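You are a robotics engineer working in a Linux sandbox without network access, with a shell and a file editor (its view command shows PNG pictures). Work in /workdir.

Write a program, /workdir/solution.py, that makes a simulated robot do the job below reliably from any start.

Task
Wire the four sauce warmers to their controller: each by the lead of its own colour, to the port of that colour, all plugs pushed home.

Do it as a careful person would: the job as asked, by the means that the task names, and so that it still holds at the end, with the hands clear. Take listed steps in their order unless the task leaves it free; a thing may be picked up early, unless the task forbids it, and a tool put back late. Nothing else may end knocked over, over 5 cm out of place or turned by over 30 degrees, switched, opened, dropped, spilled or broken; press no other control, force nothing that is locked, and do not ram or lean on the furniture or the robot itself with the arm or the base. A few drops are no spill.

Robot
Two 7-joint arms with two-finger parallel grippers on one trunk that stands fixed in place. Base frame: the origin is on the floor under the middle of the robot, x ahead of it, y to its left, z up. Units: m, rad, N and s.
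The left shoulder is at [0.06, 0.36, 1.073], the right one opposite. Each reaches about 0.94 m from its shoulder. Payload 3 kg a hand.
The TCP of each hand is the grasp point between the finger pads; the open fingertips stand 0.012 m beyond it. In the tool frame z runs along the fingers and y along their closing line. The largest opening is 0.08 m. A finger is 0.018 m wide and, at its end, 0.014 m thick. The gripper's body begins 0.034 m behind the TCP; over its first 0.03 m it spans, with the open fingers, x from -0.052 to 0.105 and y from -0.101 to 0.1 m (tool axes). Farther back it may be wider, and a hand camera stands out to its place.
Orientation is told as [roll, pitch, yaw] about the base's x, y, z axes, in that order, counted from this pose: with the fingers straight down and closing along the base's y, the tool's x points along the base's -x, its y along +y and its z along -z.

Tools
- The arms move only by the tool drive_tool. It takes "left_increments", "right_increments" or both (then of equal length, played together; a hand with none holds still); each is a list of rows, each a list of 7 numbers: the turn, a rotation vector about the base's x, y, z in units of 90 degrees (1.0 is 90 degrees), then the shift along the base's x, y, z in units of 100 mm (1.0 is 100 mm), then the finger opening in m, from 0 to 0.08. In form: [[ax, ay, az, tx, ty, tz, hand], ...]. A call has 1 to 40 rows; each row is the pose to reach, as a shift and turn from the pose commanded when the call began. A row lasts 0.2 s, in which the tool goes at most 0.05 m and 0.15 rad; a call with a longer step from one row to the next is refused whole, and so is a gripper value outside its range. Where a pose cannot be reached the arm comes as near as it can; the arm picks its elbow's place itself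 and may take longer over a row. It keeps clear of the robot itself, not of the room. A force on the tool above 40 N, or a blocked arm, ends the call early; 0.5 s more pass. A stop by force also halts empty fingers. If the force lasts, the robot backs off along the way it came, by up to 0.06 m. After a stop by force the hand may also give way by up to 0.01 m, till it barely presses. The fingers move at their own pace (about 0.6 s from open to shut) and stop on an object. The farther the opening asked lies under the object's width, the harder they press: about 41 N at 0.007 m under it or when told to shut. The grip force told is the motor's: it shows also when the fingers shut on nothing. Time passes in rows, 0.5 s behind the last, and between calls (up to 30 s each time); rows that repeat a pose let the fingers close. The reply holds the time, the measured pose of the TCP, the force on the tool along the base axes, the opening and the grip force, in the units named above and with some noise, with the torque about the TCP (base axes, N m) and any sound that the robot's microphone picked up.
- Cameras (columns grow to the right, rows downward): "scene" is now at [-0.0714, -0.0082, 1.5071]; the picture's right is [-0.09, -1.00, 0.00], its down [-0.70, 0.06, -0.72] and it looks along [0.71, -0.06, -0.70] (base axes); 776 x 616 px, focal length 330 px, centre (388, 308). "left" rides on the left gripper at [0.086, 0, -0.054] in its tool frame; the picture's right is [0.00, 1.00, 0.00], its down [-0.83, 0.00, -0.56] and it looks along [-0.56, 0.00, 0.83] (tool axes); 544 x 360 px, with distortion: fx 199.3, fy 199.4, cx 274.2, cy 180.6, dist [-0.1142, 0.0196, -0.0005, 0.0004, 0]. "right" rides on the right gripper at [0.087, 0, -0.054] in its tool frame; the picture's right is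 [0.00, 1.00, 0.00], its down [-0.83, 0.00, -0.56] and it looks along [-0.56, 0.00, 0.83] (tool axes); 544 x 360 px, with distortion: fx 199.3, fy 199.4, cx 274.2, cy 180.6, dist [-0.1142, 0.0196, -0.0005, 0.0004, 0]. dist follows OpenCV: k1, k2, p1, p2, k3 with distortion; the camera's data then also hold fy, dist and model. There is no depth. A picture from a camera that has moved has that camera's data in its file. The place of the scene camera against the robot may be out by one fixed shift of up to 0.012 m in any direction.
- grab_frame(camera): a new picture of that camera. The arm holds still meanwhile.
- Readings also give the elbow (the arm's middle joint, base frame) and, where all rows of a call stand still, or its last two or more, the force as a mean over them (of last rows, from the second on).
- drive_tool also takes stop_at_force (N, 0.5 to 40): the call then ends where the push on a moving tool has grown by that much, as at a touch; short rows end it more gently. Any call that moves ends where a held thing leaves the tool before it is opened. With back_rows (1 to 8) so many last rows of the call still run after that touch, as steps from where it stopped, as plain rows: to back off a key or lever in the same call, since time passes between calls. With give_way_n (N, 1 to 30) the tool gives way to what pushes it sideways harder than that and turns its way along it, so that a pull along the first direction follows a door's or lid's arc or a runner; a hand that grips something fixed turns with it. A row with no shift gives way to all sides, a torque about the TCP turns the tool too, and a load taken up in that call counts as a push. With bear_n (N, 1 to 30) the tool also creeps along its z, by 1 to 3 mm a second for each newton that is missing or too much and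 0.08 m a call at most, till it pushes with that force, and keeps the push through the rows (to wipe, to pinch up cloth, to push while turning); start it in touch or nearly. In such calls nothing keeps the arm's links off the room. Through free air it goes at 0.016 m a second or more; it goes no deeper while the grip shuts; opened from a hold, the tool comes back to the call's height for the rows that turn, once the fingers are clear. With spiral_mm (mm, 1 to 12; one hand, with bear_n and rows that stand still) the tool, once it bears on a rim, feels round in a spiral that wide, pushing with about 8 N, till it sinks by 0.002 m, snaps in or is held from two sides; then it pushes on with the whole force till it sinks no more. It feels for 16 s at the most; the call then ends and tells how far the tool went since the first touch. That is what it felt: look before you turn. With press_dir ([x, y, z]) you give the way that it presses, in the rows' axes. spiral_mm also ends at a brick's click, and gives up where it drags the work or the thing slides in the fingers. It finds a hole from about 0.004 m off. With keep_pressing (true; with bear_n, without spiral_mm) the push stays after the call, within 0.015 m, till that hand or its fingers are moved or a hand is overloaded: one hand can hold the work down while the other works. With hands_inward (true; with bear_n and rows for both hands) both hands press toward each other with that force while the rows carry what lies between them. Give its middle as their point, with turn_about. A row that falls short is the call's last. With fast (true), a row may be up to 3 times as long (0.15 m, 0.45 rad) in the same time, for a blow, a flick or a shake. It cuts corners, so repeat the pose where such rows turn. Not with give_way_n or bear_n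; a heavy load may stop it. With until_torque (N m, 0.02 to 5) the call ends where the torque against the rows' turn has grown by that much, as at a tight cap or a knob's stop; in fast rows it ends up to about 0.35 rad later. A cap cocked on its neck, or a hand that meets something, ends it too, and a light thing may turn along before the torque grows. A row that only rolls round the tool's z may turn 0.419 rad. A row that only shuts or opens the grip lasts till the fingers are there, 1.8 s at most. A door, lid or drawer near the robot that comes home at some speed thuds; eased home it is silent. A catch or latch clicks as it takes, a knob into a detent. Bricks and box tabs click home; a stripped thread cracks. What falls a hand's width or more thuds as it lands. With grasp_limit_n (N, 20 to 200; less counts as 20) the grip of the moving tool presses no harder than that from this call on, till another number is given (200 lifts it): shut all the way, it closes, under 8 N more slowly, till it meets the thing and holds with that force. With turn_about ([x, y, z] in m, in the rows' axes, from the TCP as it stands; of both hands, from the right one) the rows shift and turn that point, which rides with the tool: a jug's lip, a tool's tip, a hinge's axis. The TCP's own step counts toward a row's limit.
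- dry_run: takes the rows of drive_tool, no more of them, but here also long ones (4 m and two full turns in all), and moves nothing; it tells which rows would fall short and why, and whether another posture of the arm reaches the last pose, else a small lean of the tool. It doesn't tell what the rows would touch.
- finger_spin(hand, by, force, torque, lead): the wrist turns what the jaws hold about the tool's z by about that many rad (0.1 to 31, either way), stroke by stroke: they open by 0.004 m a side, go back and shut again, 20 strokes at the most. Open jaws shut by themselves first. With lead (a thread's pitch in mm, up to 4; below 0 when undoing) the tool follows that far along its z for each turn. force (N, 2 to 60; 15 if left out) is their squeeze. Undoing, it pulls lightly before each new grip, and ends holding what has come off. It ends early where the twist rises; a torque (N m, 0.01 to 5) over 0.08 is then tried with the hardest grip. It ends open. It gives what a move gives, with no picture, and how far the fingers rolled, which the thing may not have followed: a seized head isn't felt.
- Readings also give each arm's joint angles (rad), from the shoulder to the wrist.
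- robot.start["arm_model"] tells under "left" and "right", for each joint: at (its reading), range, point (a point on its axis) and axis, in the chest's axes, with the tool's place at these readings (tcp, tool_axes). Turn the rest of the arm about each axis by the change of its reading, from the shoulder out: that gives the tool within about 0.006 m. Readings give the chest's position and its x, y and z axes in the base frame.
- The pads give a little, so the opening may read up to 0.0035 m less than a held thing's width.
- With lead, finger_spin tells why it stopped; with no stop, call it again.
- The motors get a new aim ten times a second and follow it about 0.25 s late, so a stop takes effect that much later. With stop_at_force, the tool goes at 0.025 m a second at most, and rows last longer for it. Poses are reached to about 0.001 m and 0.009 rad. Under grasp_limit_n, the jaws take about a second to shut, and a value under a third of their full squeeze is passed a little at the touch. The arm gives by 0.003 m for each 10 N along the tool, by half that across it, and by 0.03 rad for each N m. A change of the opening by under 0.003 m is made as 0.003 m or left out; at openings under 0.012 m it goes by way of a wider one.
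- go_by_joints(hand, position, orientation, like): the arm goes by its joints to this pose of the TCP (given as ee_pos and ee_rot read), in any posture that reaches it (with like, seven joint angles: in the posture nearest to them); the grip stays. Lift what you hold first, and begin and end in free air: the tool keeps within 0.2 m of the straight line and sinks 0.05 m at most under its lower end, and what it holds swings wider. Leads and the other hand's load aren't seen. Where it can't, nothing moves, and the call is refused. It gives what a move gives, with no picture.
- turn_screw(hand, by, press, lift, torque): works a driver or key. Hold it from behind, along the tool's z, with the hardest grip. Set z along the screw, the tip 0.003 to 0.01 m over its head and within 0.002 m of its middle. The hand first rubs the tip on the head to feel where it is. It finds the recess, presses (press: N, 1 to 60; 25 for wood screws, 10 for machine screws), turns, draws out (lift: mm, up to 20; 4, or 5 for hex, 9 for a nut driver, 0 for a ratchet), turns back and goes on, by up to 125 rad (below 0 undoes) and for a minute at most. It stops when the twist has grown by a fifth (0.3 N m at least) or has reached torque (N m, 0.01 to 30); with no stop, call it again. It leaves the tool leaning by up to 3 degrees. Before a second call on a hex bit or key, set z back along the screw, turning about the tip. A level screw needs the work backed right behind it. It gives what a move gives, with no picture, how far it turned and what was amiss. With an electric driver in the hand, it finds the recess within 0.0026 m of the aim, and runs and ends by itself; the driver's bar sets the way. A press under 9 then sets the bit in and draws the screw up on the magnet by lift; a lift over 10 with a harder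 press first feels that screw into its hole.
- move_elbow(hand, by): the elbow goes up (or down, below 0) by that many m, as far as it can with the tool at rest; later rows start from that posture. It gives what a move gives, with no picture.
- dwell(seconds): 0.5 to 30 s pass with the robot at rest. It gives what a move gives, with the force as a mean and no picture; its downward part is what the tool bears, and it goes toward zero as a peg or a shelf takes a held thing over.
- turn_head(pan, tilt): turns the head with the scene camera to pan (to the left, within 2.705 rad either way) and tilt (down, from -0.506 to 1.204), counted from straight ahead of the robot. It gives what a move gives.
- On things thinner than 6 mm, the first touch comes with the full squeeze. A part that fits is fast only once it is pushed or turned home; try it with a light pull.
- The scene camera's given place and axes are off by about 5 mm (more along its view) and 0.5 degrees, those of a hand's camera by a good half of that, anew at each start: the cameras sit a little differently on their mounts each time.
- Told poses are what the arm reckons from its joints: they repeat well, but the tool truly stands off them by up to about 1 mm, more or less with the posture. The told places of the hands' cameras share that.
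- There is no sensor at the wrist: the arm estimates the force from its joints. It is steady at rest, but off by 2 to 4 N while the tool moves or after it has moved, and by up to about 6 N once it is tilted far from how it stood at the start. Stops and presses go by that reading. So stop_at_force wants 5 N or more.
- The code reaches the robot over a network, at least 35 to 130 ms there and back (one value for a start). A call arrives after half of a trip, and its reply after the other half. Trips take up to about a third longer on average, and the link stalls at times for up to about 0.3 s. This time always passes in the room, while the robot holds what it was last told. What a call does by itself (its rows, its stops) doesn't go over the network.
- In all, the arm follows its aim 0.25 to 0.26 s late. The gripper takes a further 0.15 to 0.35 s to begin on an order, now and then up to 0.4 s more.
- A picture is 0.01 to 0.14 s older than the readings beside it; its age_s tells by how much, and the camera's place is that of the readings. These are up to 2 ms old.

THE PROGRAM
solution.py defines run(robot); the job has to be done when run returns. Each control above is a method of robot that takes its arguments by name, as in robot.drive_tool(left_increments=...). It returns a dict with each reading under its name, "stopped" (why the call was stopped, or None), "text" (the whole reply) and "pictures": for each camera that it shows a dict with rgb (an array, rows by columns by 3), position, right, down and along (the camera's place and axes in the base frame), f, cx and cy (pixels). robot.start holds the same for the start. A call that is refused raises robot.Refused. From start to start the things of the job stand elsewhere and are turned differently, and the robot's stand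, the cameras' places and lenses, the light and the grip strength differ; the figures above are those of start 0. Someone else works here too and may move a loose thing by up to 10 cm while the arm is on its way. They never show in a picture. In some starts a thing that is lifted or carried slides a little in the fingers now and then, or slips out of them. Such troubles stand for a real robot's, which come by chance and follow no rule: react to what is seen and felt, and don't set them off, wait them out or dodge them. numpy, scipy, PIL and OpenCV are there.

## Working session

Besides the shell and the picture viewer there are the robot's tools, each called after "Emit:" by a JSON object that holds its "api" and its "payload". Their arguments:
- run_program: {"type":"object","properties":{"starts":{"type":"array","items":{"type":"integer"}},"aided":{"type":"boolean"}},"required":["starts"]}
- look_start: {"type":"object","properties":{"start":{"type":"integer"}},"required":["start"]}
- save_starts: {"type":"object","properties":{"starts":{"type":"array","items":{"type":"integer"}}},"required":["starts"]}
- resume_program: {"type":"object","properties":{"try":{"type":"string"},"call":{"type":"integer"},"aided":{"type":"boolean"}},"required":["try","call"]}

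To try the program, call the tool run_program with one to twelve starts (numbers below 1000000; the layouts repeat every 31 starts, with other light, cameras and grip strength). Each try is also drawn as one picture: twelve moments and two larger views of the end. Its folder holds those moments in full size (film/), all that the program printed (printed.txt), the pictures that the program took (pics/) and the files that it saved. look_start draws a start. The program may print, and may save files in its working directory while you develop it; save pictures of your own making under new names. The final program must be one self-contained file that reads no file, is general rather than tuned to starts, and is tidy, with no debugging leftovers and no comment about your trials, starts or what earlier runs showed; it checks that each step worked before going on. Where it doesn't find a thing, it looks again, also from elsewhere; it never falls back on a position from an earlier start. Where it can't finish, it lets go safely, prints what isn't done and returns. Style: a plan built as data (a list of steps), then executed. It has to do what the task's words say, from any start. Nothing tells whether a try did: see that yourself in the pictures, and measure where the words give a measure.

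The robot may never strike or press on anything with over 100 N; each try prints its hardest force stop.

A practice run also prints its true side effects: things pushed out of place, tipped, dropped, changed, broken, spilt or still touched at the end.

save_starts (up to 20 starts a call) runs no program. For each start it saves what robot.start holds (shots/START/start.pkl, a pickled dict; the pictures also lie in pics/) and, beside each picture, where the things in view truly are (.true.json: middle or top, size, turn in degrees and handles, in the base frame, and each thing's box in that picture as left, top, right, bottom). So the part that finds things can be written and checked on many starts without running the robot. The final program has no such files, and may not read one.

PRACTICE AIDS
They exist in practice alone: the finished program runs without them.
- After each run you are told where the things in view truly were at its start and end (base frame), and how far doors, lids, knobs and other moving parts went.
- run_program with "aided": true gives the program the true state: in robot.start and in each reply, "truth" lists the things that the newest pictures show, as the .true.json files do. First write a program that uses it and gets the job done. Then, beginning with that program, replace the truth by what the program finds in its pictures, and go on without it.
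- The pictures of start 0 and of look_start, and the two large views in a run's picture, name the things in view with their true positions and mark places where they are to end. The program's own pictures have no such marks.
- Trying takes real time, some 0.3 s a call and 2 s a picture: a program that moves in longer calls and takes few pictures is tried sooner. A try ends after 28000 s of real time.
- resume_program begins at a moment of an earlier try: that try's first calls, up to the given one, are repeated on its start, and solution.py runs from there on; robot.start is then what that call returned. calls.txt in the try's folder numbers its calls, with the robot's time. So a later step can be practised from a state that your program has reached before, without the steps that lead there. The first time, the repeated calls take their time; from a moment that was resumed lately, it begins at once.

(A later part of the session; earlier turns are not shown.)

```bash
cd /workdir/dev && cat p4_arm.py p5_bench.py
```

```text
# ---------------------------------------------------------------- arms

class Trouble(Exception):
    """Something didn't go as planned; the robot has to look again."""


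class Arm:
    """One arm with its gripper and its camera."""

    def __init__(self, robot, hand):
        self.robot, self.hand, self.side = robot, hand, SIDE[hand]
        self.eye = Eye(robot.start, hand)
        self.pose = Pose(np.zeros(3), 0.0)
        self.read(robot.start)
        self.asked_opening = min(self.opening, 0.08)
        self.hold = None            # how it holds a plug, if it does
        self.rest_joints = None     # its posture when it first stood at rest

    def read(self, reply):
        tool = told_tool(reply, self.hand)
        yaw, roll, pitch = Rotation.from_matrix(tool[:3, :3] @ FINGERS_DOWN).as_euler("ZXY")
        self.pose = Pose(tool[:3, 3], self.pose.yaw + wrap(yaw - self.pose.yaw), -pitch, roll)
        self.opening = reply[self.hand + "_opening"]
        self.force = np.array(reply[self.hand + "_wrist_force"])
        self.joints = np.array(reply[self.hand + "_joint angles"])

    def unwound(self, pose):
        """The same pose, with the count of turns that suits the wrist."""
        middle = -0.87 * self.side
        return replace(pose, yaw=middle + wrap(pose.yaw - middle))

    def spare_reach(self, pose):
        """Roughly how much farther the arm could stretch at this pose; below zero it falls short."""
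        if abs(self.unwound(pose).yaw + 0.87 * self.side) > 2.9:
            return -1.0
        along = pose.place[:3, 2]
        wrist = pose.position - 0.207 * along - SHOULDER * [1, self.side, 1]
        return 0.712 - math.hypot(wrist @ along, np.linalg.norm(np.cross(wrist, along)) - 0.088)

    def within_reach(self, pose):
        """The pose, drawn toward the shoulder as far as it has to be."""
        inward = (SHOULDER * [1, self.side, 1] - pose.position) * [1, 1, 0]
        nearer = [replace(pose, position=pose.position + share * inward) for share in np.arange(0, 0.4, 0.01)]
        return next((pose for pose in nearer if self.spare_reach(pose) > 0.01), pose)

    def can_follow(self, corners):
        """Whether the arm could go through these poses from where it is."""
        try:
            reply = self.robot.dry_run(**self.rows(self.path(corners, 0.3, 0.8)))
        except self.robot.Refused:
            return False
        return f"{self.hand} hand would fall short" not in reply

    def path(self, corners, stride, turn=0.13):
        """Poses along straight legs from the present pose through these."""
        corners = [self.unwound(pose) for pose in corners]
        legs = zip([self.pose, *corners], corners)
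        return [pose for start, goal in legs for pose in start.steps_to(goal, stride, turn)]

    def rows(self, poses):
        """The increments that lead from the present pose through these."""
        start = self.pose.place
        rows = []
        for pose in poses:
            turn = Rotation.from_matrix(pose.place[:3, :3] @ start[:3, :3].T).as_rotvec() / (math.pi / 2)
            shift = (pose.position - self.pose.position) / 0.1
            rows.append([float(value) for value in (*turn, *shift, self.asked_opening)])
        return {self.hand + "_increments": rows}

    def drive(self, poses, **options):
        try:
            reply = self.robot.drive_tool(**self.rows(poses), **options)
        except self.robot.Refused as refusal:
            raise Trouble(f"a move of the {self.hand} arm was refused: {refusal}")
        self.read(reply)
        return reply

    def follow(self, goal, stride, **options):
        """Move straight to a pose. Returns why the arm was stopped, if it was."""
        goal = self.unwound(goal)
        while True:
            poses = self.path([goal], stride)
            batch = poses[:20]
            stopped = self.drive(batch, **options)["stopped"]
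            if stopped:
                return stopped
            if np.linalg.norm(self.pose.position - batch[-1].position) > 0.008 or abs(self.pose.yaw - batch[-1].yaw) > 0.08:
                raise Trouble(f"the {self.hand} arm fell short")
            if len(batch) == len(poses):
                return None

    def go(self, goal, stride=0.04):
        """Move through free air."""
        stopped = self.follow(goal, stride)
        if stopped:
            raise Trouble(f"the {self.hand} arm was stopped: {stopped}")

    def feel(self, goal, force=8.0, enough=0.001):
        """Move gently toward a pose till something is touched. Returns how far off it still is.

        The force reading jumps at times, so a stop counts only if the hand gets no farther.
        """
        off = math.inf
        for _ in range(6):
            stopped = self.follow(goal, 0.004, stop_at_force=force)
            before, off = off, np.linalg.norm(goal.position - self.pose.position)
            if not stopped or off < enough or before - off < 0.002 or np.linalg.norm(self.force) > 10:
                break
        return off

    def haul(self, goal):
        """Move with a lead in tow, and slacken it if it catches on something."""
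        start = self.pose
        for _ in range(8):
            before = self.pose.place
            stopped = self.follow(goal, 0.02, stop_at_force=10.0)
            if self.hold and self.opening < 0.009:
                raise Trouble(f"the {self.hold.colour} plug slipped out of the fingers")
            if not stopped:
                return
            note('haul stop', self.force, self.opening)
            if np.linalg.norm(self.force) > 9 or np.abs(self.pose.place - before).max() < 0.003:
                break
        self.go(self.pose.steps_to(start, 0.03, 0.3)[0], 0.02)
        raise Trouble(f"the {self.hand} hand or its lead is caught")

    def nudge(self, shift):
        """Shift the aim as it stands, and let the arm settle."""
        return self.drive([replace(self.pose, position=self.pose.position + shift)] * 2)

    def grip(self, opening):
        self.asked_opening = opening
        self.drive([self.pose] * 2)

    def straighten(self):
        """At the resting place, undo any drift of the arm's posture."""
        if self.rest_joints is None:
            self.rest_joints = self.joints
        elif np.abs(self.joints - self.rest_joints).max() > 0.6:
            note('straighten', self.joints, self.rest_joints)
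            with contextlib.suppress(self.robot.Refused):
                self.read(self.robot.go_by_joints(hand=self.hand, position=self.pose.position.tolist(),
                                                  orientation=[0.0, 0.0, 0.0], like=self.rest_joints.tolist()))

    def look(self):
        picture = self.robot.grab_frame(camera=self.hand)["pictures"][self.hand]
        return View(picture, self.eye, self.opening)


# ---------------------------------------------------------------- the table

@dataclass(frozen=True)
class Socket:
    box: str
    colour: str

    def __str__(self):
        return f"the {self.colour} port" if self.box == CONTROLLER else f"the {self.colour} warmer"

    @property
    def partner(self):
        """The socket for the other end of the lead."""
        return Socket(self.colour if self.box == CONTROLLER else CONTROLLER, self.colour)


class Bench:
    """What is known of the things on the table, and where that leaves room for a hand."""

    def __init__(self):
        self.table_z = BENCH_HEIGHT
        self.edge = None            # two points on the table's near edge
        self.boxes = {}
        self.loose = []             # plugs that lie on the table
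        self.filled = set()         # sockets with a plug in them
        self.felt_home = set()      # those of them where it was felt to go home
        self.home = set()           # those where it is seen to be home
        self.views = []             # the latest ones, with the boxes masked out

    def at_height(self, point, height):
        return np.array([point[0], point[1], self.table_z + height])

    def from_edge(self, point):
        """How far a point lies in from the table's near edge."""
        right, left = self.edge
        return point[0] - np.interp(point[1], [right[1], left[1]], [right[0], left[0]])

    def plug_at(self, socket, gap=0.0):
        """A plug in line with a socket, a gap short of being home."""
        box = self.boxes[socket.box]
        origin = box.socket(socket.colour) - heading(box.yaw) * (PLUG_HALF_LENGTH + gap)
        return Plug(socket.colour, origin, box.yaw)

    def sockets_for(self, colour):
        """A lead's two sockets. First comes the one toward which the lead trails from its loose plugs."""
        port, warmer = Socket(CONTROLLER, colour), Socket(colour, colour)
        pointing = sum(heading(plug.yaw) @ self.onward(port) for plug in self.loose if plug.colour == colour)
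        return (port, warmer) if pointing >= 0 else (warmer, port)

    def onward(self, socket):
        """The way along the table from a socket to its partner."""
        return np.array([0.0, np.sign(self.plug_at(socket.partner).origin[1] - self.plug_at(socket).origin[1]), 0.0])

    def plugs_for(self, socket):
        """The loose plugs for a socket. First comes the one that gets there without crossing the other."""
        plugs = [plug for plug in self.loose if plug.colour == socket.colour and self.from_edge(plug.origin) > -0.005]
        return sorted(plugs, key=lambda plug: plug.origin @ self.onward(socket) - self.from_edge(plug.origin))

    def apron(self, socket):
        """Points on the table under a plugged-in plug and the part of its lead that stands in the air."""
        plug = self.plug_at(socket)
        return self.at_height(plug.origin, PLUG_HALF_WIDTH) - np.outer(np.linspace(0, APRON, 9), heading(plug.yaw))

    def course(self, socket, plug):
        """Points along which the lead will roughly lie once this plug is in the socket."""
        apron = self.apron(socket)
        return np.vstack([apron, np.linspace(apron[-1], plug.origin - 0.18 * heading(plug.yaw), 25)])

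    def in_the_way(self, socket, plug):
        """The loose plugs that would be covered, or pushed off the table, if this one went into the socket."""
        def endangered(other):
            if other.colour != plug.colour:
                return distance_from_plug(other, self.apron(socket)).min() < 0.015
            return (distance_from_plug(other, self.course(socket, plug)).min() < 0.025
                    or self.from_edge(other.origin) < EDGE_MARGIN)

        return [other for other in self.others(plug) if self.from_edge(other.origin) > -0.005 and endangered(other)]

    def loose_count(self, colour):
        return 2 - sum(socket.colour == colour for socket in self.filled)

    def others(self, plug):
        return [other for other in self.loose
                if other.colour != plug.colour or np.linalg.norm(other.origin - plug.origin) > 0.012]

    # -------- taking in pictures

    def table_only(self, view):
        """The view without the boxes and the plugs that stick in them."""
        solids = [part for box in self.boxes.values() for part in box_outlines(box)]
        return view.without(solids + [plug_corners(self.plug_at(socket)) for socket in self.filled])

    def update_box(self, name, views, area=None, tolerance=0.0):
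        """Find a box again where it was, else in the area. Tells whether it was seen.

        A place that is known is kept unless the new one differs by more than the tolerance.
        """
        known = self.boxes.get(name)
        found = self.refit(known, views) if known else []
        if area and not found:
            neighbours = [box for other, box in self.boxes.items() if other != name]
            found = [box for box in find_boxes(views, name, area, self.table_z)
                     if all(distance_from_box(other, footprint(box)).min() > 0 for other in neighbours)]
        if found and not known:
            self.boxes[name] = found[0]
        elif found and np.linalg.norm(footprint(found[0])[:5] - footprint(known)[:5], axis=1).max() > tolerance:
            note('box', name, known, '->', found[0])
            self.boxes[name] = replace(found[0], colours=known.colours)
        return bool(found)

    def refit(self, box, views):
        """The box where it was, or pushed a little back, if the views show it there."""
        for back in (0.0, 0.007, 0.014):
            origin = self.at_height(box.origin + back * heading(box.yaw), SOCKET_HEIGHT)
            fitted, agreeing = fit_box(views, replace(box, origin=origin), height_doubt=0.001)
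            if agreeing > 0.5:
                return [fitted]
        return []

    def update_plugs(self, views):
        """Find all loose plugs in front of the boxes."""
        self.views = [self.table_only(view) for view in views]
        fronts = np.array([box.origin for box in self.boxes.values()])
        area = (min(point[0] for point in self.edge) - 0.01, fronts[:, 0].max() + 0.03,
                fronts[:, 1].min() - 0.25, fronts[:, 1].max() + 0.25)
        self.loose = []
        for colour in COLOURS:
            if self.loose_count(colour):
                self.loose += find_plugs(self.views, colour, area, self.table_z)[:self.loose_count(colour)]

    def update_boxes_near(self, view, point):
        for name, box in list(self.boxes.items()):
            if distance_from_box(box, point) < 0.16:
                self.update_box(name, [view], tolerance=0.003)

    def update_near(self, view, point):
        """Take in a close view of the things round a point."""
        self.update_boxes_near(view, point)
        view = self.table_only(view)
        self.views.append(view)
        self.loose = [plug for plug in self.loose if np.linalg.norm(plug.origin - point) > 0.085]
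        for colour in COLOURS:
            for plug in find_plugs([view], colour, around(point, 0.1), self.table_z)[:self.loose_count(colour)]:
                self.loose = self.others(plug) + [plug]

    # -------- room and clutter

    def room(self, poses, opening, apart_from=None):
        """The least distance of the hand from the boxes and from the plugs that stick in them."""
        points = hand_at(poses, opening)
        gaps = [distance_from_box(box, points).min() for box in self.boxes.values()
                if min(np.linalg.norm(box.origin - pose.position) for pose in poses) < 0.35]
        gaps += [distance_from_plug(self.plug_at(socket, way), points + sag * UP).min()
                 for socket in self.filled - {apart_from} for way, sag in ((0.0, 0.0), (0.035, 0.008))]
        return min([points[:, :len(HAND_POINTS), 2].min() - self.table_z - 0.003, *gaps])

    def room_from_loose(self, poses, opening, plug):
        """The least distance of the hand from the loose plugs other than this one."""
        points = hand_at(poses, opening).reshape(-1, 3)
        return min((distance_from_plug(other, points).min() for other in self.others(plug)), default=1.0)

    def covered(self, place, xs, ys, height, colours=tuple(COLOURS), views=None):
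        """The share of a patch that leads cover. It is given in the frame of a plug or a spot."""
        points = carry(frame(turned("z", place.yaw), self.at_height(place.origin, height)), grid(xs, ys, [0.0]))
        return seen_leads(views or self.views, colours, points).mean()

    def finger_clutter(self, plug, grasp, views=None):
        """How far leads cover the table under the left and the right finger and on their way in."""
        spot = Plug(plug.colour, plug.origin + grasp.along * heading(plug.yaw), plug.yaw + grasp.turn)
        xs, ys = np.linspace(-0.01, 0.01, 9), np.linspace(0.008, grasp.opening / 2 + 0.015, 9)
        return [self.covered(spot, xs, side * ys, LEAD_RADIUS, views=views) for side in (1, -1)]

    # -------- choosing how to take hold

    def grasps_for(self, plug, penalties):
        """The ways of taking a plug that leave room for the hand, as (cost, grasp)."""
        views = [self.views[-1].without([plug_body(plug)])]
        foreign = [colour for colour in COLOURS if colour != plug.colour]
        width = np.linspace(-0.005, 0.005, 5)
        options = []
        for along, turn in grid([0.0, -0.005, -0.01, 0.005, 0.01], GRASP_TURNS):
            beside = self.finger_clutter(plug, Grasp(along, turn), views)
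            across = self.covered(plug, np.linspace(along - 0.01, PLUG_TIP, 15), width,
                                  2 * PLUG_HALF_WIDTH + LEAD_RADIUS, foreign, self.views[-1:])
            cost = 35 * abs(along) + 0.6 * (along > 0) + 25 * across
            options += [(cost + 10 * sum(beside), Grasp(along, turn)),
                        (cost + 0.2 + sum(beside) + 2 * min(beside), Grasp(along, turn, clearance=0.005))]
        for entry, turn in grid(GRASP_ENTRIES, [0.0, math.pi]):
            clutter = (sum(self.finger_clutter(plug, Grasp(entry, turn), views))
                       + self.covered(plug, entry + np.linspace(-0.01, 0.01, 9), width, LEAD_RADIUS, foreign, views))
            options.append((1.5 + 10 * abs(entry) + 6 * clutter, Grasp(0.0, turn, entry=entry)))
        options = [(cost + penalties[grasp.kind] + abs(math.sin(grasp.turn)) + grasp.backward * (0.3 if grasp.entry else 1)
                    + (TILT - tilt) + 1.5 * abs(roll), replace(grasp, tilt=tilt, roll=roll))
                   for cost, grasp in options for tilt, roll in GRASP_LEANS]
        return self.with_room(plug, options)

    def with_room(self, plug, options):
        """The cheaper of these grasps that leave room for the hand; little room costs more."""
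        kept, best = [], math.inf
        for cost, grasp in sorted(options, key=lambda option: option[0]):
            if cost > best + 1.5:
                break
            if grasp.reach > 0.0155:
                continue
            poses = [grasp.pose(plug), grasp.entry_pose(plug)] if grasp.entry else [grasp.pose(plug)]
            room = min(self.room(poses, grasp.opening), self.room_from_loose(poses, grasp.opening, plug) + 0.002)
            if room > 0.002:
                kept.append((cost + 150 * max(0.0, 0.006 - room), grasp))
                best = min(best, kept[-1][0])
        return kept

    def pinches_for(self, spots):
        """The ways of pinching a lead at one of its spots, as (cost, pose, spot's index)."""
        options = []
        for index, spot in list(enumerate(spots))[3:-2:2]:
            if self.from_edge(spot.origin) > 0.012:
                grasps = [Grasp(0.0, turn, 0.0, 0.0, -0.001) for turn in GRASP_TURNS]
                costs = [abs(math.sin(grasp.turn)) + 0.2 * abs(wrap(spot.yaw + grasp.turn)) + 0.03 * abs(index - 6)
                         + 15 * sum(self.finger_clutter(spot, grasp)) for grasp in grasps]
                lying = replace(spot, colour=None, origin=self.at_height(spot.origin, PLUG_HALF_WIDTH))
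                options += [(cost, grasp.pose(lying), index) for cost, grasp in self.with_room(lying, zip(costs, grasps))]
        return options

    def rake_for(self, plug):
        """Where shut fingers come down behind a plug to draw it into the open."""
        box = min(self.boxes.values(), key=lambda box: distance_from_box(box, plug.origin))
        fingers, options = finger_points(0.0), []
        for turn, along, tilt, roll in grid([0.0, 0.25, -0.25, 0.5, -0.5], [-0.011, -0.02, 0.0],
                                            [TILT, 0.38], [0.0, 0.17, -0.17, 0.34, -0.34]):
            pose = Pose(plug.origin + along * heading(plug.yaw), box.yaw + turn, tilt, roll)
            pose = pose.shifted(0.01, up=self.table_z + 0.003 - carry(pose.place, fingers)[:, 2].min())
            while distance_from_plug(plug, carry(pose.place, fingers)).min() < 0.0025:
                pose = pose.shifted(0.001)
            room = min(self.room([pose], 0.0), self.room_from_loose([pose], 0.0, plug) + 0.002)
            slant = abs(math.cos(plug.yaw - pose.yaw))
            cost = (0.4 * abs(turn) + 0.7 * slant + 15 * abs(along + 0.011) + 2 * (tilt - TILT) + abs(roll)
                    + 200 * max(0.0, 0.004 - room))
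            options.append((cost, pose))
        return min(options, key=lambda option: option[0])[1]

    # -------- choosing where to go

    def exposure(self, plug, course=()):
        """How badly a plug would lie: near the edge, the boxes, other plugs, or leads that stand in the air."""
        leads = np.vstack([np.zeros((1, 3)), *course, *(self.apron(socket) for socket in self.filled)])
        track = plug.origin - np.outer([0.0, 0.04, 0.08], heading(plug.yaw))
        from_plugs = min((distance_from_plug(other, track).min() for other in self.loose), default=1.0)
        from_boxes = min(distance_from_box(box, plug.origin) for box in self.boxes.values())
        return (2 * max(0.0, 0.07 - self.from_edge(plug.origin)) + 2 * max(0.0, 0.07 - from_boxes)
                + 4 * max(0.0, 0.04 - from_plugs) + 8 * max(0.0, 0.035 - distance_from_plug(plug, leads).min()))

    def clutter(self, plug):
        """How far leads cover the table under and beside a place for a plug."""
        xs = np.linspace(-0.024, 0.024, 13)
        return (self.covered(plug, xs, np.linspace(-0.008, 0.008, 5), LEAD_RADIUS)
                + self.covered(plug, xs, np.linspace(-0.03, 0.03, 16), LEAD_RADIUS))

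    def free_places(self, plug, suits, course=()):
        """Places to move a plug to that suit the caller, the best first. Going pin first is best."""
        line, yaw = self.boxes[CONTROLLER].origin[0], np.clip(wrap(plug.yaw), -1.6, 1.6)
        places = []
        for x, y, turn in grid(line - np.arange(0.06, 0.25, 0.013), plug.origin[1] + np.linspace(-0.3, 0.3, 41),
                               [0.0, 0.5, -0.5, 1.0, -1.0, 1.5, -1.5]):
            place = Plug(plug.colour, self.at_height((x, y), PLUG_HALF_WIDTH), yaw + turn)
            if self.from_edge(place.origin) > 0.04 and math.cos(place.yaw) > -0.2 and suits(place):
                shift = (place.origin - plug.origin) * [1, 1, 0]
                places.append((0.6 * np.linalg.norm(shift) + max(0.0, -shift @ heading(plug.yaw)) + 0.03 * abs(turn)
                               + self.exposure(place, course), place))
        likely = sorted(places, key=lambda place: place[0])[:500]
        return [place for _, place in sorted(likely, key=lambda place: place[0] + self.clutter(place[1]))]

    def tow_goals(self, pose, end, trailing, colour):
        """Poses to draw a pinched lead to, the best first. A length of it trails toward a point."""
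        anchors = [self.plug_at(socket).origin for socket in self.filled if socket.colour == colour]
        goals = []
        for way, angle in grid([0.05, 0.08, 0.12, 0.16, 0.21], np.arange(24) * math.pi / 12):
            goal = replace(pose, position=pose.position + way * heading(angle))
            back = (end - goal.position) * [1, 1, 0]
            drawn = np.linalg.norm(back) - trailing
            plug = Plug(colour, self.at_height(end - drawn * back / np.linalg.norm(back), PLUG_HALF_WIDTH),
                        math.atan2(back[1], back[0]))
            if (self.from_edge(goal.position) > 0.02 and self.room(pose.steps_to(goal, 0.03), FINGER_GAP) > 0.002
                    and all(np.linalg.norm(goal.position - anchor) < LEAD_LENGTH - trailing - 0.02 for anchor in anchors)):
                goals.append((0.3 * way + (self.exposure(plug) + self.clutter(plug) if drawn > 0.035 else 2 - 5 * drawn), goal))
        return [goal for _, goal in sorted(goals, key=lambda goal: goal[0])]

    def approach_for(self, socket, hold):
        """The best way in at a socket, as (room, roll about the plug, gap to come down at)."""
        options = []
        for roll, gap in grid(np.linspace(-0.6, 0.6, 13), [0.024, 0.016]):
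            last, first = (hold.pose(self.plug_at(socket, way), roll) for way in (0.0, gap))
            room = self.room([last, first, first.shifted(up=0.025), first.shifted(up=0.055)], 2 * PLUG_HALF_WIDTH, socket)
            options.append((abs(roll) - 10 * gap + 200 * max(0.0, 0.003 - room), room, roll, gap))
        return min(options)[1:]
```

```bash
cd /workdir/dev && cat p6_job.py x_tail.py x_log.py build.sh
```

```text
# ---------------------------------------------------------------- the job

class Job:
    """The robot's skills. Each checks what it did and raises Trouble if it went wrong."""

    def __init__(self, robot):
        self.arms = [Arm(robot, hand) for hand in HANDS]
        self.bench = Bench()
        self.tries = collections.Counter()      # of each means, since a plug was last picked up
        self.cleared = collections.Counter()    # tries at moving plugs out of the way of each socket
        self.pressed = collections.Counter()    # tries at pressing each socket's plug home
        self.watched = None                     # the point last looked at closely

    # -------- getting about

    def overhead(self, pose):
        return pose.at_height(max(pose.position[2], self.bench.table_z + TRAVEL_HEIGHT))

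    def rise(self, arm):
        """Go straight up, clear of the boxes."""
        top = self.overhead(arm.pose)
        if top.position[2] > arm.pose.position[2] + 0.01:
            arm.haul(top) if arm.hold else arm.go(top, 0.025)

    def cross(self, arm, goal, opening=None):
        """Go with an empty hand to over a pose, above the boxes' heads."""
        self.rise(arm)
        if opening is not None:
            arm.asked_opening = opening
        arm.go(self.overhead(goal))

    def travel(self, arm, goal, opening=None):
        """The same, with the other arm out of the way."""
        for other in self.arms:
            if other is not arm:
                self.park(other)
        self.cross(arm, goal, opening)

    def carry_to(self, arm, goal):
        """Bring the held plug over a pose, low down and round the fronts of the boxes."""
        bench, goal = self.bench, arm.unwound(goal)
        for back in np.arange(0.0, 0.2, 0.02):
            track = np.linspace(arm.pose.position, goal.shifted(-back).position, 20)[3:-2]
            track[:, 2] = bench.table_z
            if min(distance_from_box(box, track).min() for box in bench.boxes.values()) > 0.015:
                break
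        for corner in [goal.shifted(-back), goal] if back else [goal]:
            for height in CARRY_HEIGHTS:
                first, last = (pose.at_height(bench.table_z + height) for pose in (arm.pose, corner))
                if bench.room(first.steps_to(last, 0.015), 2 * PLUG_HALF_WIDTH) > 0.009:
                    break
            note('carry', height, back)
            arm.haul(first)
            arm.haul(last)

    def descend(self, arm, goal):
        if np.linalg.norm(goal.position - arm.pose.position) > 0.003 and arm.feel(goal) > 0.004:
            raise Trouble(f"the {arm.hand} hand met something on its way down")

    def park(self, arm):
        rest = Pose(self.bench.at_height((0.47, 0.42 * arm.side), 0.27), 0.0, 0.0)
        if np.linalg.norm(arm.pose.position - rest.position) > 0.02:
            self.cross(arm, rest)
            arm.straighten()

    def stand_clear(self):
        for arm in self.arms:
            self.park(arm)

    # -------- looking

    def overlook(self, arm, shift=(0.0, 0.0, 0.0)):
        """Bring a hand high over its half of the table."""
        place = self.bench.at_height((0.6, 0.2), 0.24) + shift
        self.cross(arm, Pose(place * [1, arm.side, 1], 0.0, 0.0), 0.08)

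    def calibrate(self):
        """Learn each hand camera's colour cast and its true place on the tool."""
        for arm in self.arms:
            for shift in VANTAGE_SHIFTS:
                self.overlook(arm, shift)
                arm.go(replace(arm.pose, tilt=-0.3))
                views = [arm.look()]
                arm.grip(0.035)
                views.append(arm.look())
                mount = calibrate_mount(views)
                if mount is not None:
                    arm.eye.mount = mount
                    break
            self.overlook(arm)
            arm.eye.cast = measure_cast(arm.look(), self.bench.table_z)

    def survey(self, colour=None):
        """Find the boxes and the loose plugs; looks from elsewhere while any are missing."""
        bench, views, self.watched = self.bench, [], None
        for round_, shift in enumerate(VANTAGE_SHIFTS):
            for arm in sorted(self.arms, key=lambda arm: abs(arm.pose.position[1])):
                self.overlook(arm, shift)
                views.append(arm.look())
            for name in (CONTROLLER, *COLOURS):
                bench.update_box(name, views[-2:], (0.6, 1.05, -0.65, 0.65), 0.005)
            if len(bench.boxes) > len(COLOURS):
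                bench.edge = bench.edge or find_table_edge(views, bench.table_z)
                bench.update_plugs(views)
                if colour is None or round_ > 0 or any(plug.colour == colour for plug in bench.loose):
                    return
        raise Trouble("not all the boxes were found")

    def feel_table(self):
        """Measure the table's height with a light touch on a bare spot."""
        bench = self.bench
        middle = Plug(None, bench.boxes[CONTROLLER].origin - [0.12, 0, 0], 0.0)
        for place in bench.free_places(middle, lambda place: place.yaw == 0):
            pose = Pose(bench.at_height(place.origin, 0.0), 0.0)
            if bench.room([pose.shifted(up=0.014)], 0.0) > 0.015:
                arm = max(self.arms, key=lambda arm: arm.spare_reach(pose))
                self.travel(arm, pose, 0.0)
                arm.feel(pose, 6.0, 0.016)
                bench.table_z = np.clip(carry(arm.pose.place, finger_points(0.0))[:, 2].min(),
                                        BENCH_HEIGHT - 0.012, BENCH_HEIGHT + 0.012)
                return

    def look_closely(self, point):
        """Look straight down on the things round a point, unless that was just done."""
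        if self.watched is None or np.linalg.norm(point - self.watched) > 0.06:
            pose = self.overhead(Pose(point, 0.0, 0.0).shifted(0.03))
            arm = max(self.arms, key=lambda arm: arm.spare_reach(pose))
            self.travel(arm, arm.within_reach(pose), 0.08)
            self.bench.update_near(arm.look(), point)
            self.watched = point

    def inspect(self, socket):
        """Look at a socket from near by and note whether its plug is home."""
        bench = self.bench
        for _ in range(3):
            plug = bench.plug_at(socket)
            pose = Pose(bench.at_height(plug.origin, 0.125), plug.yaw, 0.1).shifted(-0.03)
            if bench.room([pose], 0.08) < 0.02:
                pose = self.overhead(pose)
            arm = min(self.serving(socket), key=lambda arm: np.linalg.norm(arm.pose.position - pose.position))
            self.travel(arm, pose, 0.08)
            self.descend(arm, pose)
            view = arm.look()
            if bench.update_box(socket.box, [view], around(plug.origin, 0.13)):
                gap = measure_seat([view], bench.boxes[socket.box], socket.colour)
                note('seat', socket, gap, socket in bench.felt_home)
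                allowed = 0.0055 if socket in bench.felt_home else 0.0025
                (bench.filled.discard if gap is None else bench.filled.add)(socket)
                (bench.home.add if gap is not None and gap < allowed else bench.home.discard)(socket)
                return
            self.survey()
        raise Trouble(f"{socket} isn't in sight")

    # -------- taking hold

    def cheapest(self, options, preferred):
        """Of (cost, pose, detail) options the best that an arm can reach, as (cost, arm, pose, detail)."""
        ranked = [(cost + (arm not in preferred) + 10 * max(0.0, 0.03 - arm.spare_reach(pose)), arm, pose, detail)
                  for (cost, pose, detail), arm in itertools.product(options, self.arms)
                  if min(arm.spare_reach(pose), arm.spare_reach(self.overhead(pose))) > 0.003]
        out_of_reach = set()
        for option in sorted(ranked, key=lambda option: option[0]):
            _, arm, pose, _ = option
            posture = arm, round(wrap(pose.yaw) / 0.5), pose.tilt
            if posture not in out_of_reach and arm.can_follow([self.overhead(pose), pose]):
                return option
            out_of_reach.add(posture)
        return None

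    def take(self, plug, takers):
        """Pick up a plug and return the arm. One that can't be had yet is worked into the open instead."""
        bench, tries = self.bench, self.tries
        self.look_closely(plug.origin)
        near = [other for other in bench.loose
                if other.colour == plug.colour and np.linalg.norm(other.origin - plug.origin) < 0.025]
        if not near:
            raise Trouble(f"the {plug.colour} plug isn't where it seemed to be")
        plug = near[0]
        penalties = {kind: 2.0 * tries[kind] for kind in ("direct", "sliding")}
        choice = self.cheapest([(cost, grasp.pose(plug), grasp) for cost, grasp in bench.grasps_for(plug, penalties)], takers)
        note('take', plug, *((choice[0], choice[1].hand, choice[3]) if choice else ()))
        if choice and choice[0] < 3.8 + 2 * tries["towing"] + 2 * tries["raking"]:
            _, arm, _, grasp = choice
            tries[grasp.kind] += 1
            self.pick_up(arm, plug, grasp)
            tries.clear()
            return arm
        tries["direct"] = tries["sliding"] = 0
        by_a_box = min(distance_from_box(box, plug.origin) for box in bench.boxes.values()) < 0.07
        if by_a_box and tries["raking"] <= tries["towing"]:
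            tries["raking"] += 1
            self.rake(plug)
        else:
            tries["towing"] += 1
            self.tow(trace_lead(bench.views, plug, 0.2, bench.table_z), plug.origin, PLUG_TAIL)
        return None

    def pick_up(self, arm, plug, grasp):
        """Take a plug by the sides of its body."""
        bench = self.bench
        hover = grasp.pose(plug).shifted(up=0.04)
        self.travel(arm, hover, grasp.opening)
        self.descend(arm, hover)
        seen, agreeing = fit_plug([bench.views[-1], arm.look()], plug, [0.003, 0.003, 0.002, 0.15, 0.08])
        note('hover', seen, agreeing)
        if agreeing < 0.4 or np.linalg.norm((seen.origin - plug.origin)[:2]) > 0.006:
            raise Trouble(f"the {plug.colour} plug isn't where it was")
        raised = max(0.0, seen.origin[2] - bench.table_z - PLUG_HALF_WIDTH - 0.0015)
        plug = replace(seen, origin=bench.at_height(seen.origin, PLUG_HALF_WIDTH + raised))
        entry = grasp.entry_pose(plug)
        arm.haul(entry.shifted(up=0.04)) if grasp.entry else arm.go(entry.shifted(up=0.025), 0.01)
        if arm.feel(entry, enough=0.006) > 0.006:
            raise Trouble(f"the fingers met something beside the {plug.colour} plug")
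        if grasp.entry:
            arm.feel(grasp.pose(plug).at_height(arm.pose.position[2] + 0.0005))
        arm.grip(0.0)
        if not 0.0105 < arm.opening < 0.0135:
            note('opening', arm.opening)
            arm.grip(grasp.opening)
            raise Trouble(f"the fingers didn't shut on the {plug.colour} plug")
        offset = turned("ZX", [arm.pose.yaw, arm.pose.roll]).T @ (plug.origin - arm.pose.position)
        arm.hold = Hold(plug.colour, offset * [1, 0, 1], grasp.tilt, grasp.backward, sure=not grasp.entry)
        note('hold', arm.hold.offset * 1000, arm.opening)
        bench.loose = bench.others(plug)
        bench.views = [view.without([plug_corners(plug)]) for view in bench.views]
        if grasp.entry:
            arm.haul(entry.at_height(arm.pose.position[2] + 0.003))

    def put_down(self, arm, takers, course=()):
        """Lay the held plug on a free place, off a lead's course, where a taker gets it with the plain grasp."""
        bench, hold = self.bench, arm.hold

        def in_reach(place):
            return (arm.spare_reach(hold.pose(place)) > 0.01
                    and max(taker.spare_reach(Grasp().pose(place)) for taker in takers) > 0.03)

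        for place in bench.free_places(hold.plug(arm.pose), in_reach, course):
            pose = hold.pose(place)
            if (bench.room([pose, Grasp().pose(place)], FINGER_GAP) > 0.008
                    and bench.room_from_loose([pose, Grasp().pose(place)], FINGER_GAP, place) > 0.005):
                note('put', place, bench.exposure(place, course), bench.clutter(place))
                self.carry_to(arm, pose)
                if arm.feel(pose, 6.0, 0.006) > 0.015:
                    raise Trouble(f"the {hold.colour} plug didn't get down to the table")
                return self.let_go(arm)
        raise Trouble(f"there is no free place for the {hold.colour} plug")

    def let_go(self, arm):
        arm.grip(FINGER_GAP)
        arm.hold = None
        arm.go(arm.pose.shifted(up=0.03), 0.01)

    def tow(self, spots, end, beyond):
        """Pinch a lead at one of its spots and draw it along the table, so that its plug comes into the open.

        The spots lead back to the end, where the plug lies or the lead leaves the table;
        beyond is the length of lead from the first spot on.
        """
        bench = self.bench
        choice = self.cheapest(bench.pinches_for(spots), self.arms)
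        if choice is None:
            raise Trouble("there is no room to pinch the lead")
        _, arm, pose, index = choice
        goals = bench.tow_goals(pose.shifted(up=0.012), end, beyond + TRACE_STEP * index, spots[0].colour)
        goal = next((goal for goal in goals if arm.spare_reach(goal) > 0.01), None)
        note('tow', choice[0], arm.hand, pose, index, goal)
        if goal is None:
            raise Trouble(f"there is no room to draw the {spots[0].colour} lead out")
        self.travel(arm, pose, FINGER_GAP)
        if arm.feel(pose, 6.0, 0.003) > 0.005:
            raise Trouble(f"the fingers met something beside the {spots[0].colour} lead")
        arm.grip(0.0)
        note('pinched', arm.opening)
        try:
            arm.haul(arm.pose.at_height(goal.position[2]))
            arm.haul(goal)
            arm.feel(goal.shifted(up=-0.008))
        finally:
            self.let_go(arm)

    def rake(self, plug):
        """Draw a plug a little toward the robot with shut fingers."""
        pose = self.bench.rake_for(plug)
        arm = max(self.arms, key=lambda arm: arm.spare_reach(pose))
        note('rake', pose, self.bench.room([pose], 0.0))
        if self.bench.room([pose], 0.0) < 0:
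            raise Trouble(f"there is no room behind the {plug.colour} plug")
        self.travel(arm, pose, 0.0)
        if arm.feel(pose, enough=0.006) > 0.006:
            raise Trouble(f"the fingers didn't get behind the {plug.colour} plug")
        arm.feel(arm.pose.shifted(-0.035), 10.0)
        arm.go(arm.pose.shifted(0.004), 0.01)

    # -------- plugging in

    def serving(self, socket):
        """The arms that reach a socket."""
        pose = plain_hold(socket.colour).pose(self.bench.plug_at(socket))
        arms = sorted(self.arms, key=lambda arm: -arm.spare_reach(pose))
        return arms[:1] + [arm for arm in arms[1:] if arm.spare_reach(pose) > 0.015]

    def fits(self, arm, socket):
        """Whether the arm can plug in as it holds the plug now."""
        hold = arm.hold
        if hold.backward or not hold.sure or arm not in self.serving(socket):
            return False
        room, roll, _ = self.bench.approach_for(socket, hold)
        best_room, best_roll, _ = self.bench.approach_for(socket, plain_hold(hold.colour))
        return (room > min(0.002, best_room - 0.002) and abs(roll) < abs(best_roll) + 0.25
                and arm.spare_reach(hold.pose(self.bench.plug_at(socket), roll)) > 0.005)

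    def line_up(self, arm, socket):
        """Bring the held plug in front of a socket, measuring both on the way. Returns the roll."""
        bench = self.bench
        for _ in range(4):
            _, roll, gap = bench.approach_for(socket, arm.hold)
            aim = bench.plug_at(socket, gap)
            pose = arm.hold.pose(aim, roll).shifted(up=0.055)
            self.carry_to(arm, pose)
            self.descend(arm, pose)
            view = arm.look().without([plug_corners(arm.hold.plug(arm.pose))])
            if not bench.update_box(socket.box, [view]):
                note('box not seen from 55')
                self.rise(arm)
                bench.update_box(socket.box, [arm.look()], around(bench.boxes[socket.box].origin, 0.13))
            elif np.linalg.norm(bench.plug_at(socket, gap).origin - aim.origin) < 0.008:
                bench.update_boxes_near(view, aim.origin)
                self.descend(arm, arm.hold.pose(bench.plug_at(socket, gap), roll))
                self.check_hold(arm)
                return roll
        raise Trouble(f"{socket} isn't in sight")

    def check_hold(self, arm):
        """See how the plug sits in the fingers now."""
        hold = arm.hold
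        slip = measure_slip(arm.look(), hold)
        note('slip', slip, arm.opening)
        if slip is None or abs(slip) > 0.006 or arm.opening < 0.009:
            raise Trouble(f"the {hold.colour} plug isn't properly in the fingers")
        arm.hold = replace(hold, offset=hold.offset + UP * (slip - np.clip(slip / 2, -0.0007, 0.0007)))

    def push(self, arm, socket, depth, firmly):
        """Push the held plug on step by step from a depth. Tells whether the pin went in.

        The pin leans down on its socket as it gets tight, which keeps the box from sliding.
        """
        axes = turned("z", self.bench.plug_at(socket).yaw)
        start, idle, leaning, entered, after_snap = arm.pose.position - depth * axes[:, 0], arm.force, 0.0, True, 0
        resistance = aside = support = 0.0
        self.bench.felt_home.discard(socket)
        for _ in range(24):
            lean = np.clip((min(resistance - 3, 19) - support) / 2000, 0.0, 0.0025) * (depth > 0.002 and leaning < 0.013)
            give = (aside - np.clip(aside, -3, 3)) / 10000
            ahead = 0.001 if lean > 0.002 else 0.002
            reply = arm.nudge(axes @ [ahead, give, -lean])
            progress = (arm.pose.position - start) @ axes[:, 0] - depth
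            depth, leaning = depth + progress, leaning + lean
            resistance, aside, support = (arm.force - idle) @ axes * [-1, 1, 1]
            note('   push %.1f' % (depth * 1000), (arm.force - idle) @ axes, 'snap' if 'snap' in reply["text"] else '', '%.1f' % (1000 * leaning), '%.1f' % (1000 * (arm.pose.position - start)[2]))
            after_snap += "snap" in reply["text"] or after_snap > 0
            if after_snap or resistance > 28 and depth > 0.007:
                self.bench.felt_home.add(socket)
            if after_snap > 2 or reply["stopped"] or resistance > 28 or depth > PIN_LENGTH + 0.009:
                break
            if depth < 0.003 and progress < 0.2 * ahead and resistance > (13 if firmly else 7):
                entered = False
                break
        if not reply["stopped"]:
            arm.nudge(axes @ [-0.00025 * max(resistance, 0.0), 0.0, min(leaning, 0.0003 * max(support, 0.0))])
        return entered

    def plug_in(self, arm, socket):
        """Push the held plug home, trying a little higher and lower if it meets the rim."""
        bench = self.bench
        roll = self.line_up(arm, socket)
        aim = bench.plug_at(socket, PIN_LENGTH + 0.003)
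        for up, firmly in ((0.0, False), (-0.003, False), (0.003, False), (0.0, True), (-0.006, False), (0.006, False)):
            pose = arm.hold.pose(aim, roll).shifted(up=up)
            arm.go(pose.shifted(-0.002).at_height(arm.pose.position[2]), 0.004)
            arm.go(pose, 0.003)
            depth = (arm.pose.position - pose.position) @ heading(aim.yaw) - 0.003
            note('probe', up, turned('z', -aim.yaw) @ (arm.pose.position - pose.position) * 1000)
            if self.push(arm, socket, depth, firmly):
                self.let_go(arm)
                bench.filled.add(socket)
                return self.inspect(socket)
        arm.go(arm.pose.shifted(-0.008), 0.004)
        raise Trouble(f"the plug doesn't go into {socket}")

    def press_home(self, socket):
        """Take hold of a plug that stands out of its socket, and push it in."""
        bench, arm, hold = self.bench, self.serving(socket)[0], plain_hold(socket.colour)
        self.pressed[socket] += 1
        _, roll, _ = bench.approach_for(socket, hold)
        pose = hold.pose(bench.plug_at(socket, 0.005), roll)
        self.travel(arm, pose, FINGER_GAP)
        self.descend(arm, pose)
        arm.grip(0.0)
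        if arm.opening > 0.009:
            self.push(arm, socket, PIN_LENGTH - 0.005, True)
        self.let_go(arm)
        self.inspect(socket)

    # -------- deciding what to do next

    def fetch(self, socket):
        """Do one thing that brings a plug of its colour nearer to a socket."""
        bench = self.bench
        self.survey(socket.colour)
        for rough in bench.plugs_for(socket):
            self.look_closely(rough.origin)
            if bench.plugs_for(socket):
                break
        else:
            return self.retrieve(socket)
        plug = bench.plugs_for(socket)[0]
        blockers = bench.in_the_way(socket, plug)
        note('fetch', socket, *bench.plugs_for(socket), '| way', *blockers)
        if blockers and self.cleared[socket] < 4:
            self.cleared[socket] += 1
            takers = self.serving(socket.partner) if blockers[0].colour == socket.colour else self.arms
            arm = self.take(blockers[0], self.arms)
            if arm:
                self.put_down(arm, takers, bench.course(socket, plug))
            return
        arm = self.take(plug, self.serving(socket))
        if arm and self.fits(arm, socket):
            self.plug_in(arm, socket)
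        elif arm:
            self.put_down(arm, self.serving(socket))

    def retrieve(self, socket):
        """Bring a plug that isn't seen back into view, by its lead."""
        bench = self.bench

        def trace():
            spots = trace_lead(bench.views, bench.plug_at(socket.partner), LEAD_LENGTH - 0.03, bench.table_z)
            spots = itertools.takewhile(lambda spot: bench.from_edge(spot.origin) > 0, spots)
            return [replace(spot, yaw=wrap(spot.yaw + math.pi)) for spot in spots][::-1]

        if socket.partner in bench.filled and len(trace()) > 10:
            self.look_closely(trace()[10].origin)
            spots = trace()
            if bench.plugs_for(socket):
                return
            if spots:
                return self.tow(spots, spots[0].origin, LEAD_LENGTH + PLUG_TAIL - TRACE_STEP * len(spots))
        raise Trouble(f"found no loose {socket.colour} plug")

    def recover(self):
        """Free the hands after trouble."""
        for arm in self.arms:
            if arm.hold and arm.opening > 0.009:
                with contextlib.suppress(Trouble):
                    self.put_down(arm, self.arms)
            if arm.hold and arm.opening > 0.009:
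                with contextlib.suppress(Trouble):
                    arm.feel(arm.pose.at_height(self.bench.table_z + 0.016), 6.0)
            if arm.hold:
                self.let_go(arm)

    def connect(self, socket):
        """Get a plug of its colour home in a socket."""
        bench = self.bench
        self.tries.clear()
        for _ in range(12):
            if socket in bench.home or socket in bench.filled and self.pressed[socket] >= 3:
                break
            try:
                self.press_home(socket) if socket in bench.filled else self.fetch(socket)
            except Trouble as trouble:
                note('TROUBLE', socket, trouble)
                self.recover()
        if socket not in bench.home:
            raise Trouble(f"no plug is home in {socket}")


LEAD_ORDER = "green", "blue", "yellow", "red"


def wiring_plan(job):
    """The steps: lead by lead both its sockets; after that each socket once more, checked."""
    sockets = [socket for colour in LEAD_ORDER for socket in job.bench.sockets_for(colour)]
    return ([(job.connect, socket) for socket in sockets]
            + [step for socket in sockets for step in ((job.inspect, socket), (job.connect, socket))])


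def execute(plan):
    for action, *arguments in plan:
        try:
            note('STEP', action.__name__, *arguments)
            action(*arguments)
        except Trouble as trouble:
            print("Trouble:", trouble)


def run(robot):
    job = Job(robot)
    execute([(job.calibrate,), (job.survey,), (job.feel_table,)])
    note('table', job.bench.table_z)
    execute(wiring_plan(job))
    execute([(job.stand_clear,)])
    print("home:", len(job.bench.home))
MAX_TROUBLES, MAX_CLOCK = 4, 1100
class Abort(Exception): pass
def _fmt(a):
    if isinstance(a, Plug): return f"{a.colour}{np.round(a.origin*1000,1)} y{math.degrees(a.yaw):.0f} p{math.degrees(a.pitch):.1f}"
    if isinstance(a, Box): return f"{np.round(a.origin*1000,1)} y{math.degrees(a.yaw):.1f}"
    if isinstance(a, Pose): return f"P{np.round(a.position*1000)} y{math.degrees(a.yaw):.0f} t{a.tilt:.2f} r{a.roll:.2f}"
    if isinstance(a, Grasp): return f"G(a{a.along*1000:.0f} u{a.turn:.2f} t{a.tilt:.2f} r{a.roll:.2f} c{a.clearance*1000:.0f} e{a.entry*1000:.0f})"
    if isinstance(a, np.ndarray): return str(np.round(a, 1))
    if isinstance(a, float): return f"{a:.4f}"
    return str(a)
def note(*a):
    log(*map(_fmt, a), '@%d p%d' % (_SPY.calls, _SPY.n) if not a[0].startswith('  ') else '')
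    if a[0] == 'TROUBLE':
        _SPY.troubles += 1
        if _SPY.troubles > MAX_TROUBLES: raise Abort('troubles')
    if a[0] in ('fetch', 'STEP') and _SPY.last['clock'] > MAX_CLOCK: raise Abort('clock')
    if _SPY.truth:
        for x in a:
            if isinstance(x, Plug) and x.origin[2] > .5 and a[0] in ('hover',):
                P = tplugs(_SPY, x.colour)
                if P: log('      err', np.round((x.origin - min(P, key=lambda p: np.linalg.norm(p - x.origin))) * 1000, 1)); break
_run = run
def run(robot):
    global _SPY
    _SPY = Spy(robot); _SPY.troubles = 0
    try: _run(_SPY)
    except Abort as e: print('abort', e)
    except Exception:
        import traceback; log(traceback.format_exc()); print(traceback.format_exc()[-400:])


# ---- dev only
import pickle, time
_LOG = open('log.txt', 'a')
np.set_printoptions(precision=4, suppress=True, linewidth=200)
def log(*a): print(*a, file=_LOG, flush=True)
class Spy:
    def __init__(s, r): s.r = r; s.start = r.start; s.Refused = r.Refused; s.n = 0; s.calls = 0; s.truth = r.start.get('truth'); s.last = dict(r.start); s.tag = ''
    def __getattr__(s, name):
        def call(**kw):
            t = time.time(); rep = getattr(s.r, name)(**kw); s.calls += 1
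            s.truth = rep.get('truth', s.truth)
            if name == 'grab_frame':
                s.n += 1; pickle.dump({**s.last, **rep, 'cam': kw['camera']}, open(f'p{s.n:03d}_{s.tag}_{kw["camera"]}.pkl', 'wb'))
                log(f'  #{s.calls} pic {s.n} {kw["camera"]}')
            elif name == 'dry_run': log(f'  #{s.calls} dry', [k for k in rep if 'short' in k], '%.1fs' % (time.time() - t))
            else:
                s.last.update(rep)
                for h in HANDS:
                    if h + '_increments' in kw or kw.get('hand') == h:
                        extra = [l for l in rep['text'].split('\n') if 'joints allow' not in l and not l.startswith(('left_', 'right_', 'clock', 'chest', 'head', 'truth'))]
                        log(f"  #{s.calls} [{rep['clock']:.1f} {time.time()-t:.0f}s] {h[0]}{len(kw.get(h+'_increments',[]))}", rep[h+'_ee_pos'], rep[h+'_ee_rot'], 'F', rep[h+'_wrist_force'], 'op', rep[h+'_opening'], {k: v for k, v in kw.items() if 'incr' not in k} or '', rep['stopped'] or '', extra or '')
            return rep
        return call
def tplugs(spy, c): return [np.array(t['centre']) for t in spy.truth or [] if t['name'] == c + ' plug']
#!/bin/bash
cd /workdir/dev
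P="p0_head.py p1_vision.py p2_plugs.py p3_space.py p4_arm.py p5_bench.py p6_job.py"
if [ "$1" = final ]; then cat $P | grep -v '^ *note(' > ../solution.py; else cat $P x_log.py x_tail.py $2 > ../solution.py; fi
cd ..; python3 -m py_compile solution.py; python3 -m pyflakes solution.py 2>/dev/null; wc -l solution.py
```

```bash
cd /workdir/dev && ./build.sh dev && cat seq.py && ls ../runs | tail -5
```

```text
1886 solution.py
# python3 seq.py rundir [first last N] : top views of each survey
from t_common import *
import re,os
def tops(run,lo=0,hi=9999,N=12,res=.0021):
    fs=[f for f in sorted(glob.glob('/workdir/runs/'+run+'/p[0-9]*.pkl')) if lo<=int(re.findall(r'/p(\d+)',f)[0])<=hi]
    X,Y=np.meshgrid(np.arange(.88,.44,-res),np.arange(.5,-.5,-res),indexing='ij'); P=np.dstack([X,Y,0*X+.744])
    cur={}; out=[]; lab=[]; last=None
    for f in fs:
        d=rd(f); h=d['cam']
        if h=='scene': continue
        pos=d[h+'_ee_pos']
        if abs(pos[2]-.98)>.015 or abs(d[h+'_ee_rot'][1])>.1 or abs(pos[1])>.25: continue
        v=View.__new__(View); v.picture=d['pictures'][h]; v.camera=picture_frame(v.picture)
        uv=v.project(P).astype(np.float32); cur[h]=cv2.remap(v.picture['rgb'],uv[...,0],uv[...,1],cv2.INTER_CUBIC)
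        if len(cur)==2:
            im=np.where((Y>0)[...,None],cur['left'],cur['right']); cur={}
            small=cv2.GaussianBlur(im[50:200].astype(np.float32),(0,0),1.5); small=small[...,0]-small[...,2]+abs(small[...,0]-small[...,1])
            if last is None or np.mean(abs(small-last)>25)>.004: out.append((255*(im/255.)**.8).astype(np.uint8)); lab.append(run[4:]+' '+os.path.basename(f)[:4]); last=small
            if len(out)>=N: break
    return out,lab
if __name__=='__main__':
    O=[];L=[]
    for a in sys.argv[1:]:
        p=a.split(':'); o,l=tops(p[0],*map(int,p[1:])); O+=o; L+=l
    mont(O,4,'/workdir/dev/a.png',L)
015_start26
015_start3
015_start5
015_start8
015_start9
```

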